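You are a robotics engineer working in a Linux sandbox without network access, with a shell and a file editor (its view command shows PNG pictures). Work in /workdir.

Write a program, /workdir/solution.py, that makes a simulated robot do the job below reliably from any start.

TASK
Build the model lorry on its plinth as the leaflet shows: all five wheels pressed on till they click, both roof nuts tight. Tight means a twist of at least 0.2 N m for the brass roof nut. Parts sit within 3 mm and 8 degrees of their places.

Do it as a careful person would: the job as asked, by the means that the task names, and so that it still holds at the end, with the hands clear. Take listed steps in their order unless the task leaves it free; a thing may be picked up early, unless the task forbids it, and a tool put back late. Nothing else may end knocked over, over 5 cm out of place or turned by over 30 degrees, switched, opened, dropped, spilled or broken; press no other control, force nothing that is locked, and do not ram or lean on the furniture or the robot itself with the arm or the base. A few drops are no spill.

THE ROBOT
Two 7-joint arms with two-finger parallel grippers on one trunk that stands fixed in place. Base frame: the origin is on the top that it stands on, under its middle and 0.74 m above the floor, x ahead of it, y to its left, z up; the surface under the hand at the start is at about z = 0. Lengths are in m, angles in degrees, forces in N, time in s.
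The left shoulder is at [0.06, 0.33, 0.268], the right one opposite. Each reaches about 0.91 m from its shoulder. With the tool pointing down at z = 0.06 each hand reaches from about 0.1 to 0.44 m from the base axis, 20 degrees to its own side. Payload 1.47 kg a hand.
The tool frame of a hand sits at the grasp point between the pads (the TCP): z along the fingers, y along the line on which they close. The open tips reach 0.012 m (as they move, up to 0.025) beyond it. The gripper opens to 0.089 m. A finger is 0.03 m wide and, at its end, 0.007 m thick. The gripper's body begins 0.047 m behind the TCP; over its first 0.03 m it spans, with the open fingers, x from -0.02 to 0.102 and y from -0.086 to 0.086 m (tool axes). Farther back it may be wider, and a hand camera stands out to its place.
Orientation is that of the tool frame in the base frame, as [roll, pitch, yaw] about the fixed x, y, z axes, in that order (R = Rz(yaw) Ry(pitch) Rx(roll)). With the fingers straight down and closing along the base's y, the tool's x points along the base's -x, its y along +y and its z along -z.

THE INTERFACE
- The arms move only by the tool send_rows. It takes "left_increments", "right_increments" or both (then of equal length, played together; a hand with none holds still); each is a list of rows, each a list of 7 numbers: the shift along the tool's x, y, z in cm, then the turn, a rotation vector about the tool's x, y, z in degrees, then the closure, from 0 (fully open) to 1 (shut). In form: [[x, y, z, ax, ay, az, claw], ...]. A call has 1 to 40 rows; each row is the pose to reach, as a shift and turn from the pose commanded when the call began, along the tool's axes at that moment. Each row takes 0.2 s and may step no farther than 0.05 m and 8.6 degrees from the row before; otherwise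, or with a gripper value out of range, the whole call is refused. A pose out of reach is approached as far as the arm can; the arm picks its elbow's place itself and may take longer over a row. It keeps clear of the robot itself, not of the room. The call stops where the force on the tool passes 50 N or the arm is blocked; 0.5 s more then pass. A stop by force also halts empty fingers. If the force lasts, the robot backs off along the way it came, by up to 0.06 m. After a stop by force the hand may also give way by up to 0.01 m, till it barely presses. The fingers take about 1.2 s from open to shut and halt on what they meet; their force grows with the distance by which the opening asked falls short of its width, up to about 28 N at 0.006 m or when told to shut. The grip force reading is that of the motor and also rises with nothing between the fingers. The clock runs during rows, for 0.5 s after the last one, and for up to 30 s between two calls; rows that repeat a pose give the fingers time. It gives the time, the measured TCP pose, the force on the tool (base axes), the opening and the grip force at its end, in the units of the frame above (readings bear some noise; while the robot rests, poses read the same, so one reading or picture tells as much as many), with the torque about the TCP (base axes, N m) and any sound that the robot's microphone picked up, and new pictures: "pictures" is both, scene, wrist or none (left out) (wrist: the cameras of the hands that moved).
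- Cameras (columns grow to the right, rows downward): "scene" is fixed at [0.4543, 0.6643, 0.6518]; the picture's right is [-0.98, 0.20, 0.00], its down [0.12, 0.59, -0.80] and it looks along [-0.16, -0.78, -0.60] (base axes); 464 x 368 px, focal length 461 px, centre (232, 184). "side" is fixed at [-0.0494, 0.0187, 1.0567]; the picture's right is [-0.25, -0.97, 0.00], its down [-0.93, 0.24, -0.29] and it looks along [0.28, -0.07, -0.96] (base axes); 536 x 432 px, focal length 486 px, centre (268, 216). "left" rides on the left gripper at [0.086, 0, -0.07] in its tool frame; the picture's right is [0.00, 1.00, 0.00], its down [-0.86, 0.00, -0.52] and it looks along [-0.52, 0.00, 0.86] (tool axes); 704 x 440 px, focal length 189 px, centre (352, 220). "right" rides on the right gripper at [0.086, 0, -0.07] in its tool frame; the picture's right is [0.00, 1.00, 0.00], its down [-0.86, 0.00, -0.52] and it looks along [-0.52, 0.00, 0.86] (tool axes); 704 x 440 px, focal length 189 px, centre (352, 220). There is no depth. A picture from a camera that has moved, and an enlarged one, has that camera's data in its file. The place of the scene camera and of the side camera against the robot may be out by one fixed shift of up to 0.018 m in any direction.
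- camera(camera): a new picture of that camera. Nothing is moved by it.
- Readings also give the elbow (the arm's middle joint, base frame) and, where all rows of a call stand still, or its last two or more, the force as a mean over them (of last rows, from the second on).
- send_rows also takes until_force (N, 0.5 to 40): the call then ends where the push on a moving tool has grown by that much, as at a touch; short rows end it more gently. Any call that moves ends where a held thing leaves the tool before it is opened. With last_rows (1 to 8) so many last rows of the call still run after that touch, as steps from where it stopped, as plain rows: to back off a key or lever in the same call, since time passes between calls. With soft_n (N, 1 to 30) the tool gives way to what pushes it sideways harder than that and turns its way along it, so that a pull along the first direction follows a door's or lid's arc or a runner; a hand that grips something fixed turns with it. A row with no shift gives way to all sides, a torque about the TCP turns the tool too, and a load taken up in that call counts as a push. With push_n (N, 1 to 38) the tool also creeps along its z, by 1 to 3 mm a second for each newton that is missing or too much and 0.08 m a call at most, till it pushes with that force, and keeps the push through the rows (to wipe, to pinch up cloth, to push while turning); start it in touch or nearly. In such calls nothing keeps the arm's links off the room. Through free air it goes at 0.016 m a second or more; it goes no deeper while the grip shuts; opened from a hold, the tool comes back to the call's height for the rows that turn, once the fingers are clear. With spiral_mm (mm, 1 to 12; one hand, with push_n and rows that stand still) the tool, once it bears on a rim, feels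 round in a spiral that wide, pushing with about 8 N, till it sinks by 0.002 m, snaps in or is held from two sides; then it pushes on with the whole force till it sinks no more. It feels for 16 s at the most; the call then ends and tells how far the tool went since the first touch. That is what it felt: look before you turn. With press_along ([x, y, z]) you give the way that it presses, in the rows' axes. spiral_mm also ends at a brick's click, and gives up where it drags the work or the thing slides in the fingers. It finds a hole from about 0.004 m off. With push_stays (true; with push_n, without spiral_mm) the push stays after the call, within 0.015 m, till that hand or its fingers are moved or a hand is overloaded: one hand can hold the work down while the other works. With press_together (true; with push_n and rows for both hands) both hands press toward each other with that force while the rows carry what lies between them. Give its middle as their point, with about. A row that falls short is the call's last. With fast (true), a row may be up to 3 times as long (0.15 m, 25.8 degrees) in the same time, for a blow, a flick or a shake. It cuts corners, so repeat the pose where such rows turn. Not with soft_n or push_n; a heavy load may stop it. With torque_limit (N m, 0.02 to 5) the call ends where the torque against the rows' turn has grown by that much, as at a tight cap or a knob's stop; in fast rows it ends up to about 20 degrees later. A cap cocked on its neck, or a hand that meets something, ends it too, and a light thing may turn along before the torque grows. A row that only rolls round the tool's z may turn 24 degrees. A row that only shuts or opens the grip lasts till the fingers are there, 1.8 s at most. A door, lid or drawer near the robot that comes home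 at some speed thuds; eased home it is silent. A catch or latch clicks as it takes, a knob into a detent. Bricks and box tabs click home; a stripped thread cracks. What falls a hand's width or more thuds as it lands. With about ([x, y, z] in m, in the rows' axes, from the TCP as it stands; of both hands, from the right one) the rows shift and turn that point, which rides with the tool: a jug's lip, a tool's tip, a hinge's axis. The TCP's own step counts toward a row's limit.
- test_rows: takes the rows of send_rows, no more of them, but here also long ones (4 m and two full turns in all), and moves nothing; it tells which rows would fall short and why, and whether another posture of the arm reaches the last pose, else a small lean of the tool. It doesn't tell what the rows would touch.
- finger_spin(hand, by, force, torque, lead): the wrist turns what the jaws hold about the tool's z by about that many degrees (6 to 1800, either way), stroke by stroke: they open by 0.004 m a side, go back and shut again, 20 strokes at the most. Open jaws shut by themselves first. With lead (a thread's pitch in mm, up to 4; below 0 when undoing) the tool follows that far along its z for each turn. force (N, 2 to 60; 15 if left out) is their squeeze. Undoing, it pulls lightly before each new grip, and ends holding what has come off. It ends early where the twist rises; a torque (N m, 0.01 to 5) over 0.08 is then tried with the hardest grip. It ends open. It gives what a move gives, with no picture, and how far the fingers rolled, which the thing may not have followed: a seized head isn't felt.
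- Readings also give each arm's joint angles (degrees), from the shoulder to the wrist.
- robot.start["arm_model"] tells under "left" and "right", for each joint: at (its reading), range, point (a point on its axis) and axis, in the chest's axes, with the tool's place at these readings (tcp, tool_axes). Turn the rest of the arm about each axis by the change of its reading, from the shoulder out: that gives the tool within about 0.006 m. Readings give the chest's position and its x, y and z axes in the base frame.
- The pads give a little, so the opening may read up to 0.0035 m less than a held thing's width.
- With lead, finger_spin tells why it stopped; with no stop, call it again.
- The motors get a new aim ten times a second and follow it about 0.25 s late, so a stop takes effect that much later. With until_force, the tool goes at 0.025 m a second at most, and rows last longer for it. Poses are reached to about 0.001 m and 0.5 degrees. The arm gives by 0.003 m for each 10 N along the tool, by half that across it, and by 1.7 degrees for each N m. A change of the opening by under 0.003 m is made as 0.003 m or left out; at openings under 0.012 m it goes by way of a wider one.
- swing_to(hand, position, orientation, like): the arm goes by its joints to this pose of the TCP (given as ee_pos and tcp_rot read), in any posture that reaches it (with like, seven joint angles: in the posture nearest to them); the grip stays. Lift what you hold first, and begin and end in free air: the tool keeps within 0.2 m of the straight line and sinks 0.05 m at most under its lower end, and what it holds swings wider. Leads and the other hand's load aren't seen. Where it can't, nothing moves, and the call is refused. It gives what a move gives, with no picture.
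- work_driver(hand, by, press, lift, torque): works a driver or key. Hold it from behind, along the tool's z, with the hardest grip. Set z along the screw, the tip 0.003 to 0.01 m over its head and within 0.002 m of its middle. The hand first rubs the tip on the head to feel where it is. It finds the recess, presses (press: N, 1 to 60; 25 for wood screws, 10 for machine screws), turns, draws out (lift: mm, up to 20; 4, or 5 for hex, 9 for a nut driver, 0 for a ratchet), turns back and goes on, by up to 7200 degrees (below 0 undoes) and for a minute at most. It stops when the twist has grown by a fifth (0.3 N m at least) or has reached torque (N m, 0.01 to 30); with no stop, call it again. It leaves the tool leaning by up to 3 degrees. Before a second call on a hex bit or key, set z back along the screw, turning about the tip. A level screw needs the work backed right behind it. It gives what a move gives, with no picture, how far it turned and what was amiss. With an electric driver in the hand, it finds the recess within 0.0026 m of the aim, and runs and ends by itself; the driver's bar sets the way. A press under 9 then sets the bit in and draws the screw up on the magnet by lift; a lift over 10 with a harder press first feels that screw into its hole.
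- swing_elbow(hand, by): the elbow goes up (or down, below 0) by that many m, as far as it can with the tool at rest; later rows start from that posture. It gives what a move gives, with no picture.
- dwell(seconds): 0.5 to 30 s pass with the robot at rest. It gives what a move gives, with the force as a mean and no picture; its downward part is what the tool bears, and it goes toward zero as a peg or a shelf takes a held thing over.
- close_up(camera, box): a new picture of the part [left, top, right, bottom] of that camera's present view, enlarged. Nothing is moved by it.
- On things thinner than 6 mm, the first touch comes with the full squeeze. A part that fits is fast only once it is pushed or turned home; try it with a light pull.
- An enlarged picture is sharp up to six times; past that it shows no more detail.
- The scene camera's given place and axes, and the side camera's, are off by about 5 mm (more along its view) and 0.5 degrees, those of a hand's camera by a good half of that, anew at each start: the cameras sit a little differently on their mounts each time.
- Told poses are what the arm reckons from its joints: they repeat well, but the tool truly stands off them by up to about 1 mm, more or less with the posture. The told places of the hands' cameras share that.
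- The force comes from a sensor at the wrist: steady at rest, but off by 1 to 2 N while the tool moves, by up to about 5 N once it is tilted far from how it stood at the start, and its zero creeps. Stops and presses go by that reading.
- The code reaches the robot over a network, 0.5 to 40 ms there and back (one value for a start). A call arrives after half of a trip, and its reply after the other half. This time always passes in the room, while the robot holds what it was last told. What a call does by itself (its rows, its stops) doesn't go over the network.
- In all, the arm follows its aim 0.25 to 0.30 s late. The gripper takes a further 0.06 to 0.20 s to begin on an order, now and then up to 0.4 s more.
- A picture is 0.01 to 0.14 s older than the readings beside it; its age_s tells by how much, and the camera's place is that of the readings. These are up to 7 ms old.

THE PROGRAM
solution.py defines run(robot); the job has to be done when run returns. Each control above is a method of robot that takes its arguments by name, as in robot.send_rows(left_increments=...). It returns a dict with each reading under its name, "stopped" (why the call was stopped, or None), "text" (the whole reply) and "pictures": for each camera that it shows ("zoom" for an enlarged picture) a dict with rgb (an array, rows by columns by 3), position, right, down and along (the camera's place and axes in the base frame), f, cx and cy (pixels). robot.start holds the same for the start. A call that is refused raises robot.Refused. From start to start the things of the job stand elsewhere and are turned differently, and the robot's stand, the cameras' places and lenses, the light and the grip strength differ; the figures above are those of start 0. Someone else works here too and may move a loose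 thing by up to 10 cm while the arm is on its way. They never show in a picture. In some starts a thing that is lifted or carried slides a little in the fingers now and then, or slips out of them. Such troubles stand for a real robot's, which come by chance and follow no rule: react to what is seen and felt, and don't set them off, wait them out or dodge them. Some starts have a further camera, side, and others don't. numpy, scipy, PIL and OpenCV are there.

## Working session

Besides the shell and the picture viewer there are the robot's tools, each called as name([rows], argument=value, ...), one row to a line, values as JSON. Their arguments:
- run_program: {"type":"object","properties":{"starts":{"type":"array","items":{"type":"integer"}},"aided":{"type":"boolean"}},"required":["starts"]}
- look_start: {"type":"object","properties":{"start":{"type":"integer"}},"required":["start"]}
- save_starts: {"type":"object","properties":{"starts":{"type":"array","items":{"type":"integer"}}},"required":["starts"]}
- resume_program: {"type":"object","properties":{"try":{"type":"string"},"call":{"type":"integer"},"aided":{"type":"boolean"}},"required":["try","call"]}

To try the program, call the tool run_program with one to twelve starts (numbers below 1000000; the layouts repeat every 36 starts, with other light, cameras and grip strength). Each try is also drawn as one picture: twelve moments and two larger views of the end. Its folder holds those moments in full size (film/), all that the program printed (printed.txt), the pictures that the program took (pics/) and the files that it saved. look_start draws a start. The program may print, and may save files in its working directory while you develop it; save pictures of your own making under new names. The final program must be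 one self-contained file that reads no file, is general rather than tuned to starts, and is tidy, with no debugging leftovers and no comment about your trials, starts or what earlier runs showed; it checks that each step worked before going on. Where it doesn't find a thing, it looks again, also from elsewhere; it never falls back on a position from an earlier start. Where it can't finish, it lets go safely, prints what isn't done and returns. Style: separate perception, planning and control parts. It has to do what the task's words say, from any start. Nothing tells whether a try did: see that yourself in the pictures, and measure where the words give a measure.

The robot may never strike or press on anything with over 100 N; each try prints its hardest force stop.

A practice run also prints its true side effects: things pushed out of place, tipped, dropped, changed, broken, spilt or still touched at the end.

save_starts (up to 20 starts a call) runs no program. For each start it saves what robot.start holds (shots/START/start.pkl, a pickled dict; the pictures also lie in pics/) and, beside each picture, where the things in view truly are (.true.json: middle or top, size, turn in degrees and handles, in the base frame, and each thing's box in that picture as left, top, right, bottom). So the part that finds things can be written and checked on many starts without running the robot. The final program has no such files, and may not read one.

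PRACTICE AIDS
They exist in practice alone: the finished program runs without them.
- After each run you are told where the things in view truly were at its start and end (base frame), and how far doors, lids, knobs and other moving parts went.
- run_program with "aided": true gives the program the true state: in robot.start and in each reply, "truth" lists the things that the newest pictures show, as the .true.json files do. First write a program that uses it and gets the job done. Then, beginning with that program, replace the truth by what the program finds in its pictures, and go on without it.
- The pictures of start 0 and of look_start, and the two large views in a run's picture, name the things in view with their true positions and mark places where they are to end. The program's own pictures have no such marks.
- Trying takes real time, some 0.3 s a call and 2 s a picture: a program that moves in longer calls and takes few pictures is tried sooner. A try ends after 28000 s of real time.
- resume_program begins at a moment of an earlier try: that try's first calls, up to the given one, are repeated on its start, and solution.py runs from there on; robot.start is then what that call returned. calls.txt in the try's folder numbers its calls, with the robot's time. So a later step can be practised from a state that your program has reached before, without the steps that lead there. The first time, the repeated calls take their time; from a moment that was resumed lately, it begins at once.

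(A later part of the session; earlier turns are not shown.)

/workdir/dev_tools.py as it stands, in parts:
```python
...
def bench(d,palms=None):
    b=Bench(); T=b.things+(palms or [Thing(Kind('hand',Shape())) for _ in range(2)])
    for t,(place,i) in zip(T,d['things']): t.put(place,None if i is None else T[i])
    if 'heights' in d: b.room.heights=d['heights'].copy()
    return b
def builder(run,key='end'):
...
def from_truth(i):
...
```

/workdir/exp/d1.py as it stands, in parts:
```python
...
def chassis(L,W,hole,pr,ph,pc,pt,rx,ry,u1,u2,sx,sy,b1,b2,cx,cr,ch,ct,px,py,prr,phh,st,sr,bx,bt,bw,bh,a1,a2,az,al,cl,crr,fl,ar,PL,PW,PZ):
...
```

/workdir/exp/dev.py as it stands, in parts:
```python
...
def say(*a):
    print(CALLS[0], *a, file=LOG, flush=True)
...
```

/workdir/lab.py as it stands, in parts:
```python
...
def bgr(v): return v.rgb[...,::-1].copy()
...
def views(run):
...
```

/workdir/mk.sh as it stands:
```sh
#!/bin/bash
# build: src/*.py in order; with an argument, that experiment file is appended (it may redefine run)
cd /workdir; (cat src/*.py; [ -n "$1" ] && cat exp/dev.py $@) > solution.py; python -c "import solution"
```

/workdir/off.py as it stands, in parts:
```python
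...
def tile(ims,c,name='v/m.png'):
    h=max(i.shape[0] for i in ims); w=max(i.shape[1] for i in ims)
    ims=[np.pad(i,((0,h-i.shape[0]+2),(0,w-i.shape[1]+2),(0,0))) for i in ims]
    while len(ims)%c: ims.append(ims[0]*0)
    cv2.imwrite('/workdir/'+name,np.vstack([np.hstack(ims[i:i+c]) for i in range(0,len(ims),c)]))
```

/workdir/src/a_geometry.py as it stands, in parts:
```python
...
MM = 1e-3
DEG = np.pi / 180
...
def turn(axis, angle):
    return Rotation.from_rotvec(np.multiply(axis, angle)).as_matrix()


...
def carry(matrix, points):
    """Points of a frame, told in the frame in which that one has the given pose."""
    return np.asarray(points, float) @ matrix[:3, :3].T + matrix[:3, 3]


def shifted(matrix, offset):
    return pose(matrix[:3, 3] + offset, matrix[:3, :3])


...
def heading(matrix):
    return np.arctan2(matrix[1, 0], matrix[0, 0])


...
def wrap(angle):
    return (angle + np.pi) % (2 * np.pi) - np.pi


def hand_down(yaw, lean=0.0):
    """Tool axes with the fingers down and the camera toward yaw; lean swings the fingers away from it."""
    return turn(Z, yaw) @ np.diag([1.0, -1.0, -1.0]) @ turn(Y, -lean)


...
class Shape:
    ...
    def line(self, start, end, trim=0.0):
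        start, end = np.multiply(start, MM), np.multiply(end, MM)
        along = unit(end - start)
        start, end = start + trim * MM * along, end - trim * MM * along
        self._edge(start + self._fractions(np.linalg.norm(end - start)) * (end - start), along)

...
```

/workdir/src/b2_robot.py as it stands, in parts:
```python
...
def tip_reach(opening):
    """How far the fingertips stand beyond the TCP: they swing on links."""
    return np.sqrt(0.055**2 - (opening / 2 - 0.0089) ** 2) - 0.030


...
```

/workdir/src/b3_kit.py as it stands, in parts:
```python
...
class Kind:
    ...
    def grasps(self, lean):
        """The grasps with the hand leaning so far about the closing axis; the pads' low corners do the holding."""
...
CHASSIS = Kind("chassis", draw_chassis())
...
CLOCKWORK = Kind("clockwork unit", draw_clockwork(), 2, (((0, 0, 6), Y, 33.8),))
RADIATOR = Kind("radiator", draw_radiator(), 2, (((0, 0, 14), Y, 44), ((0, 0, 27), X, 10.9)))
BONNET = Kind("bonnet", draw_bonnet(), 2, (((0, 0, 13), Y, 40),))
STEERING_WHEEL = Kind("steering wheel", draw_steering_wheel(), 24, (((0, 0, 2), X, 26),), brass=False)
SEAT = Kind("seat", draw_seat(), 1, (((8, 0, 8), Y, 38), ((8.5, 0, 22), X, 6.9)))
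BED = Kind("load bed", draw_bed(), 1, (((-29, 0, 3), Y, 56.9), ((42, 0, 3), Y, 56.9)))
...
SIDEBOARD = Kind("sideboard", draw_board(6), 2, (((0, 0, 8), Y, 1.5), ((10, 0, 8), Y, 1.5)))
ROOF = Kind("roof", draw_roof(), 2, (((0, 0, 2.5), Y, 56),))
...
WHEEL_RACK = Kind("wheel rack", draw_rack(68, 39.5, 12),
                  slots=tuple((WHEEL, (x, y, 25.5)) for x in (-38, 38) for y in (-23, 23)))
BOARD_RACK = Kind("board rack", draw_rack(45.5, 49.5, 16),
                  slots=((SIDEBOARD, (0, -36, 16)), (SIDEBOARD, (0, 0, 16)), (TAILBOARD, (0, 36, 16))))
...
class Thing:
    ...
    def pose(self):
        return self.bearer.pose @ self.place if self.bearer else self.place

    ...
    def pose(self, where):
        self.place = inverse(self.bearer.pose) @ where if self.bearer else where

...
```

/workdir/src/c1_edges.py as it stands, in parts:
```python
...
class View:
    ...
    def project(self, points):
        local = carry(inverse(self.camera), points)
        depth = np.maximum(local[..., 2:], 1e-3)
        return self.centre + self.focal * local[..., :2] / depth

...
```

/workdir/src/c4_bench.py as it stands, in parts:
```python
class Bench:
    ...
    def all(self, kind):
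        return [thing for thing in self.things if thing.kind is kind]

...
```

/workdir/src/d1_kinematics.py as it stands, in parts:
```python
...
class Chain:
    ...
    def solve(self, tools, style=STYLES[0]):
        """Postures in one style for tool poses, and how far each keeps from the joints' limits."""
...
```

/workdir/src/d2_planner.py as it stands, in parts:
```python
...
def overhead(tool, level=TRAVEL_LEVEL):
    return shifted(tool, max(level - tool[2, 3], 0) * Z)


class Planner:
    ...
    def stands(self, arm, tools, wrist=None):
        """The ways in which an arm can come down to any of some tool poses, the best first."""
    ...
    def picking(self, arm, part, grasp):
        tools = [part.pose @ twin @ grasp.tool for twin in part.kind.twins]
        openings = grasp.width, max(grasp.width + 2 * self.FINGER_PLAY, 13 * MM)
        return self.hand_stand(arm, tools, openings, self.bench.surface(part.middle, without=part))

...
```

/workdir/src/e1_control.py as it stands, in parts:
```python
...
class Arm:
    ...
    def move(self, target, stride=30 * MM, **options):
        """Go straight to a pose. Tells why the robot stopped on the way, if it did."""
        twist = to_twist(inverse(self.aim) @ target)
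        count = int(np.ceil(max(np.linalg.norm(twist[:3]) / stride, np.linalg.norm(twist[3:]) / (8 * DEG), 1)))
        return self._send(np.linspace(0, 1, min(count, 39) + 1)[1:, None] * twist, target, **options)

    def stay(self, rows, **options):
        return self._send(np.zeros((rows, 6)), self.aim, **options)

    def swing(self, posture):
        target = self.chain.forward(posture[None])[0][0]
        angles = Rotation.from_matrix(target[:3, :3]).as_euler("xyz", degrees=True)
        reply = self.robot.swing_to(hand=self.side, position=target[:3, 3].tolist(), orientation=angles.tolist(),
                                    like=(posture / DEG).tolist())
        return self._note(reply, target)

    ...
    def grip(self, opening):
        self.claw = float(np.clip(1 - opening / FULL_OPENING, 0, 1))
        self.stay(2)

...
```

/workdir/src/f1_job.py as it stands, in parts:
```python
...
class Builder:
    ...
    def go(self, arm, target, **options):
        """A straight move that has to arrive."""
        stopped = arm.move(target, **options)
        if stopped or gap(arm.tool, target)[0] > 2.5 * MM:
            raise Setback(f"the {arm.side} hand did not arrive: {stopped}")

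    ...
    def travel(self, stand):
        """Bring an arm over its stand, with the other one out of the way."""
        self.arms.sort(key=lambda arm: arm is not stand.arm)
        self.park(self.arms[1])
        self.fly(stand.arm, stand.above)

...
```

View /workdir/v/m.png

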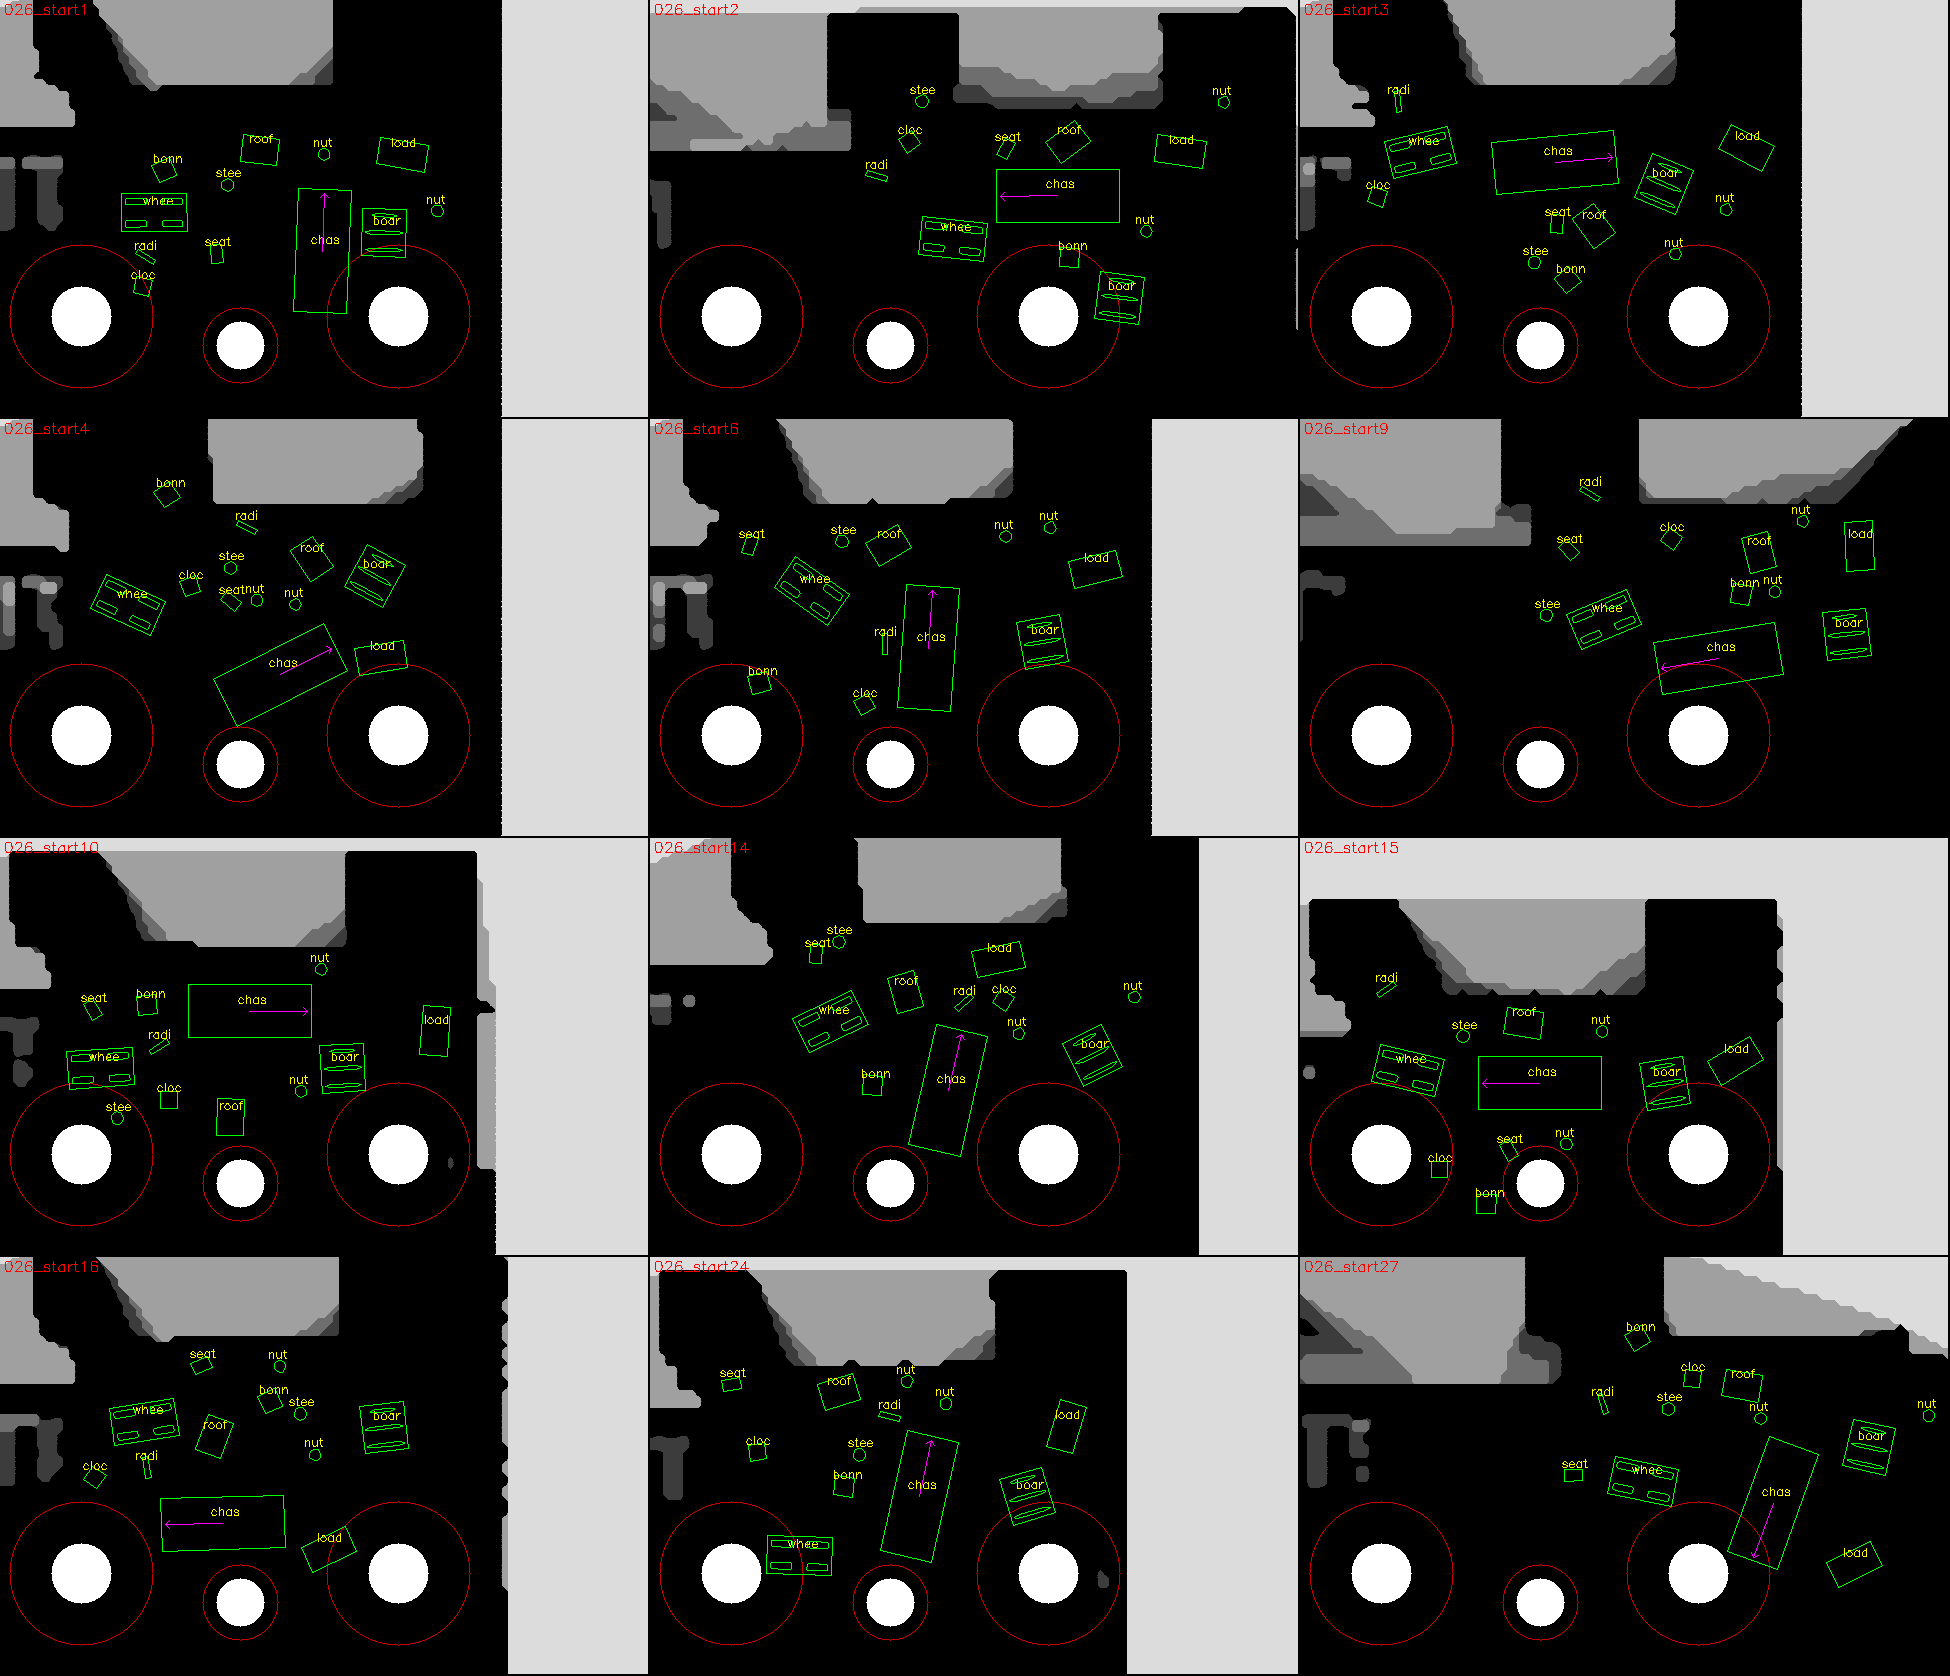

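```bash
cd /workdir && cat > exp/j2.py <<'EOF'
RESUME=('018_start0',34)
def main(b):
    R,L=sorted(b.arms,key=lambda a:a.side!='right'); robot=b.robot
    def tryit(name,p):
        try: s=R.swing(np.array(p)); say(name,'ok',s,(R.posture/DEG).round(),R.reading['clock']); return True
        except b.robot.Refused: return False
    part=b.bench.all(SIDEBOARD)[1]; g=next(SIDEBOARD.grasps(0))
    st=b.planner.picking(R,part,g); b.travel(st); R.grip(.013); b.go(R,overhead(st.tool,.09)); b.go(R,st.tool,until_force=4); R.grip(0); f=R.force
    for k in range(4):
        s=R.move(shifted(R.aim,[0,-.004,0]),stride=.002,until_force=12); say('drag',s,R.force-f)
        if s: break
    R.grip(.013); R.move(overhead(R.aim))
    T=b.chassis.pose@pose([.02,0,-.012+tip_reach(.0635)],hand_down(0)); st=b.planner.stands(R,[T,T@pose(rotation=turn(Z,np.pi))])[0]
    b.travel(st); R.grip(.076); b.go(R,overhead(st.tool,.14)); b.go(R,st.tool,until_force=4); f=R.force; R.grip(0); say('deck',R.opening)
    R.move(shifted(R.aim,.006*Z),stride=.003); R.stay(3); say('weight',R.force-f,R.torque)
    R.move(pose(R.aim[:3,3]+[-.07,0,0],turn(Z,-35*DEG)@R.aim[:3,:3]),stride=.01); R.move(shifted(R.aim,-.006*Z),stride=.003); R.grip(.076); R.move(overhead(R.aim))
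    part=b.bench.all(BED)[0]; g=next(BED.grasps(0)); st=b.planner.picking(R,part,g); b.travel(st); R.grip(.07); b.go(R,st.tool); R.grip(0); R.move(overhead(R.aim)); home=R.posture
    P=lambda lean:R.chain.solve([pose([.38,-.38,.25],R0@turn(Y,lean*DEG))])[0][0]; R0=R.aim[:3,:3]
    tryit('0',P(0))
    for lean in (30,-30,45,-45,60):
        if tryit('lean %d'%lean,P(lean)): tryit('back',P(0))
    R.move(pose(R.aim[:3,3],R0@turn(Y,45*DEG))); say((R.posture/DEG).round()); q=R.posture; tryit('carry at 45',q+[.5,0,0,0,0,0,0]); tryit('roll at 45',q+[.5,0,0,0,0,0,1]); tryit('to 0',P(0))
    R.move(pose(R.aim[:3,3],R0)); tryit('home',home); R.move(st.tool); R.grip(.07); R.move(overhead(R.aim))
EOF
./mk.sh exp/j2.py
```

```text
(no output)
```

resume_program(try="018_start0", call=34)

```text
start 0: the program ran to its end; ended at 105 s after 46 calls; force stops 0; side effects: none; picture: runs/027_start0/film.png
truly, at the start (base frame, m): lorry chassis middle [0.337, -0.117, 0.067], turned -72.0 degrees; small clockwork unit middle [0.314, 0.139, 0.019], turned -55.0 degrees; teal bonnet middle [0.391, 0.124, 0.016], turned 150.0 degrees; brass radiator middle [0.444, 0.222, 0.021], turned 47.0 degrees; red cab seat middle [0.261, 0.249, 0.02], turned 74.0 degrees; cream cab roof middle [0.573, -0.429, 0.005], turned 75.0 degrees; wooden load bed middle [0.443, -0.483, 0.025], turned -22.0 degrees; teal sideboard middle [0.284, -0.322, 0.024], turned -97.0 degrees; teal sideboard middle [0.32, -0.326, 0.024], turned -97.0 degrees; cream tailboard middle [0.356, -0.331, 0.024], turned -97.0 degrees; lorry wheel middle [0.136, 0.125, 0.026], turned -95.0 degrees; lorry wheel middle [0.13, 0.049, 0.026], turned -95.0 degrees; lorry wheel middle [0.182, 0.121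, 0.026], turned -95.0 degrees; lorry wheel middle [0.175, 0.045, 0.026], turned -95.0 degrees; steering wheel middle [0.151, -0.14, 0.005], turned 17.0 degrees; brass roof nut middle [0.274, -0.514, 0.007], turned -177.0 degrees
truly, at the end (base frame, m): lorry chassis middle [0.278, -0.117, 0.067], turned -107.0 degrees; small clockwork unit middle [0.314, 0.139, 0.019], turned -55.0 degrees; teal bonnet middle [0.391, 0.124, 0.016], turned 150.0 degrees; brass radiator middle [0.444, 0.222, 0.021], turned 47.0 degrees; red cab seat middle [0.261, 0.249, 0.02], turned 74.0 degrees; cream cab roof middle [0.573, -0.429, 0.005], turned 75.0 degrees; wooden load bed middle [0.443, -0.484, 0.025], turned -22.0 degrees; teal sideboard middle [0.286, -0.336, 0.024], turned -98.0 degrees; teal sideboard middle [0.322, -0.342, 0.024], turned -97.0 degrees; cream tailboard middle [0.357, -0.346, 0.024], turned -97.0 degrees; lorry wheel middle [0.136, 0.125, 0.026], turned -95.0 degrees; lorry wheel middle [0.13, 0.049, 0.026], turned -95.0 degrees; lorry wheel middle [0.182, 0.121, 0.026], turned -95.0 degrees; lorry wheel middle [0.175, 0.045, 0.026], turned -95.0 degrees; steering wheel middle [0.151, -0.14, 0.005], turned 17.0 degrees; brass roof nut middle [0.274, -0.514, 0.007], turned -177.0 degrees
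fitted 0
```

```bash
cd /workdir; cat runs/027_start0/log.txt | cut -c1-220
```

```text
40 drag None [ 0.4  0.8 -0.1]
41 drag None [0.6 0.9 0.1]
42 drag None [ 0.6  0.4 -0.3]
43 drag None [-0.1  0.6  0.2]
50 deck 0.0635
52 weight [ 0.   0.6 -6.2] [-0.12 -0.02  0.  ]
62 0 ok None [ -9. -30.  -0. 141.  -0.  69.  13.] 79.4
63 lean 30 ok None [ -5. -55.   0. 166. -13.  41.  24.] 80.8
64 back ok None [ -9. -30.  -0. 141.  -0.  69.  13.] 82.1
65 lean -30 ok None [ -9.  -4.  -3. 117.   4.  97.   9.] 83.4
66 back ok None [ -8. -30.  -0. 141.  -0.  69.  13.] 84.7
67 lean 45 ok None [ -6. -66.   1. 178. -25.  26.  35.] 86.3
68 back ok None [ -9. -30.   0. 141.  -0.  69.  13.] 87.9
69 lean -45 ok None [-10.   9.  -4. 106.   6. 110.   7.] 89.5
70 back ok None [ -8. -30.  -1. 141.  -0.  69.  13.] 91.1
70    REFUSED swing_to [-14. -72.   0. 187. -51.   9.  54.] it found no way there; nothing moved
71 [-12. -67.  10. 179.  -8.  25.  24.]
72 carry at 45 ok None [ 17. -67.  11. 178.  -7.  25.  24.] 94.2
73 roll at 45 ok None [ 16. -67.  12. 178.  -7.  25.  81.] 96.1
74 to 0 ok None [ -9. -30.  -0. 141.  -0.  69.  13.] 98.2
76 home ok None [-20. -15.  -2. 136.  -1.  60.   1.] 100.0
79 END real 129 fitted 0
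```

```bash
cd /workdir
python - <<'EOF'
from lab import *
import dev_tools as D
ims=[]
def rect(v,T,z,hx,hy,s=4):
    u,w=np.meshgrid(np.arange(-hx,hx,1/s),np.arange(hy,-hy,-1/s)); uv=v.project(carry(T,np.stack([u,w,0*u+z],-1)*MM)).astype(np.float32)
    im=cv2.remap(bgr(v),uv,None,cv2.INTER_CUBIC); g=im.copy()
    for a in range(-70,71,10):
        cv2.line(g,(int((a+hx)*s),0),(int((a+hx)*s),999),(255,255,0)); cv2.line(g,(0,int((hy-a)*s)),(999,int((hy-a)*s)),(255,255,0))
    return cv2.addWeighted(im,.75,g,.25,0)
for run,calls,kind,z in (('021_start0',(104,139),WHEEL_RACK,12),('024_start0',(326,348),BOARD_RACK,16),('018_start0',(7,),WHEEL_RACK,12),('018_start0',(21,),BOARD_RACK,16)):
    for v in views(run):
        if v.d['call'] in calls:
            b=D.builder('018_start0',34).bench; ims.append(rect(v,b.all(kind)[0].pose,z,80,60))
tile(ims,3)
# clockwork / bonnet / chassis yaw against truth in the surveys
for i in (1,2,3,4,6,9,10,14,15,16,24,27):
    b=D.builder(f'026_start{i}').bench; t=D.from_truth(i).bench; out=[]
    for k in (CHASSIS,WHEEL_RACK,BOARD_RACK,CLOCKWORK,RADIATOR,BONNET,SEAT,BED,ROOF,STEERING_WHEEL):
        a,c=b.all(k)[0],t.all(k)[0]; d=wrap((heading(a.pose)-heading(c.pose))*(2 if k is WHEEL_RACK else k.turns))/(2 if k is WHEEL_RACK else k.turns)
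        out.append('%s %.0f/%.0f'%(k.name[:4],np.linalg.norm(a.middle-c.middle)/MM,d/DEG))
    print(i,*out)
EOF
```

```text
1 chas 1/-0 whee 1/0 boar 1/0 cloc 1/0 radi 1/0 bonn 1/0 seat 1/-0 load 3/0 roof 1/-0 stee 1/4
2 chas 2/0 whee 1/-0 boar 2/1 cloc 1/-0 radi 1/0 bonn 2/0 seat 1/-0 load 3/0 roof 3/-0 stee 1/-7
3 chas 0/1 whee 1/-0 boar 2/0 cloc 1/-0 radi 1/1 bonn 1/0 seat 1/0 load 2/0 roof 0/0 stee 1/3
4 chas 1/-0 whee 2/1 boar 1/1 cloc 1/0 radi 2/-0 bonn 3/-0 seat 1/-0 load 0/-0 roof 2/-0 stee 2/4
6 chas 1/1 whee 2/-0 boar 3/0 cloc 1/0 radi 1/0 bonn 1/-0 seat 1/-1 load 2/-0 roof 2/0 stee 2/0
9 chas 1/0 whee 0/-0 boar 1/0 cloc 2/-0 radi 3/-0 bonn 0/-0 seat 2/0 load 3/-0 roof 3/-0 stee 1/-7
10 chas 1/-0 whee 1/-0 boar 1/-0 cloc 0/-0 radi 1/-1 bonn 0/0 seat 1/0 load 3/1 roof 1/0 stee 1/7
14 chas 1/0 whee 2/-0 boar 1/-1 cloc 3/0 radi 2/-1 bonn 1/-0 seat 2/1 load 2/-0 roof 2/0 stee 2/0
15 chas 1/0 whee 1/0 boar 2/-0 cloc 1/1 radi 1/-0 bonn 3/-0 seat 2/0 load 5/0 roof 2/-0 stee 2/5
16 chas 2/0 whee 1/-0 boar 3/-0 cloc 2/1 radi 1/-0 bonn 2/0 seat 1/0 load 2/1 roof 0/1 stee 2/2
24 chas 1/0 whee 2/-0 boar 1/0 cloc 1/1 radi 2/-0 bonn 2/0 seat 1/-2 load 2/0 roof 1/0 stee 2/-7
27 chas 1/0 whee 1/-0 boar 1/0 cloc 3/0 radi 1/1 bonn 1/0 seat 2/1 load 2/0 roof 5/0 stee 3/0
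```

View /workdir/v/m.png

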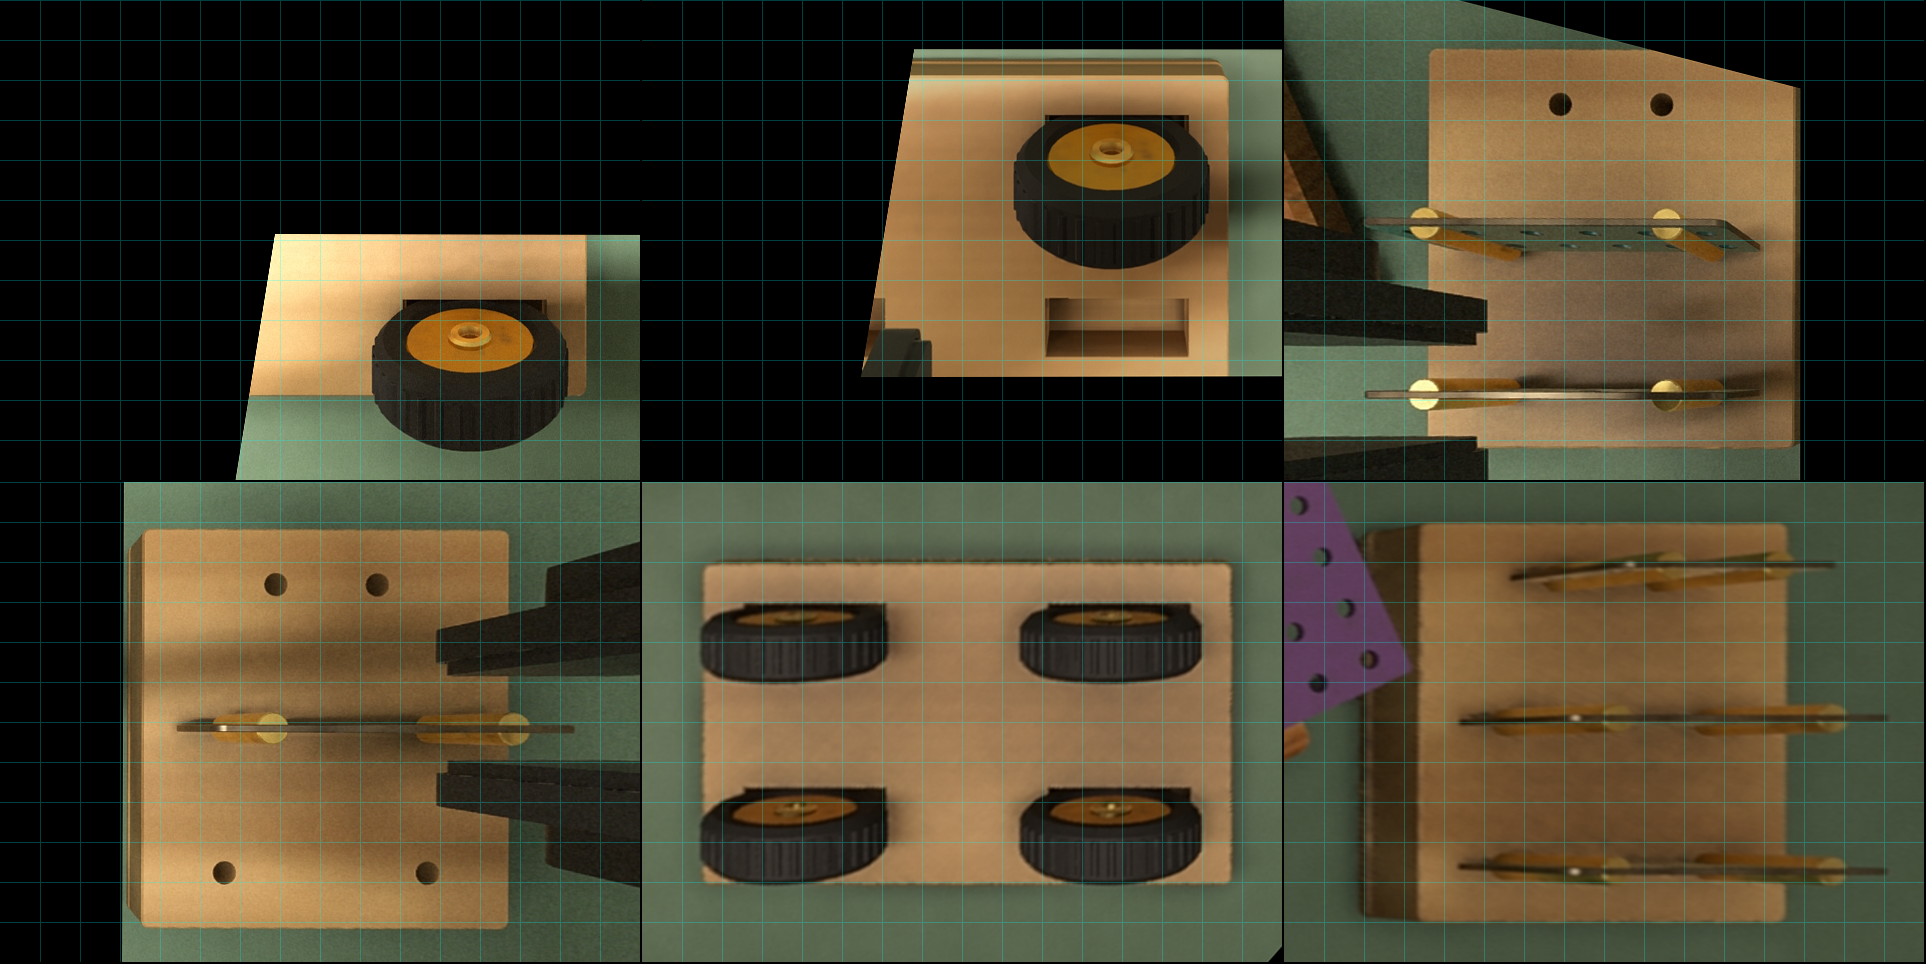

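```bash
cd /workdir && wc -l src/*.py
```

```text
  268 src/a_geometry.py
  139 src/b1_shapes.py
   52 src/b2_robot.py
  137 src/b3_kit.py
  204 src/c1_edges.py
   57 src/c2_search.py
   50 src/c3_room.py
   96 src/c4_bench.py
   92 src/d1_kinematics.py
  144 src/d2_planner.py
  116 src/e1_control.py
  238 src/f1_job.py
 1593 total
```

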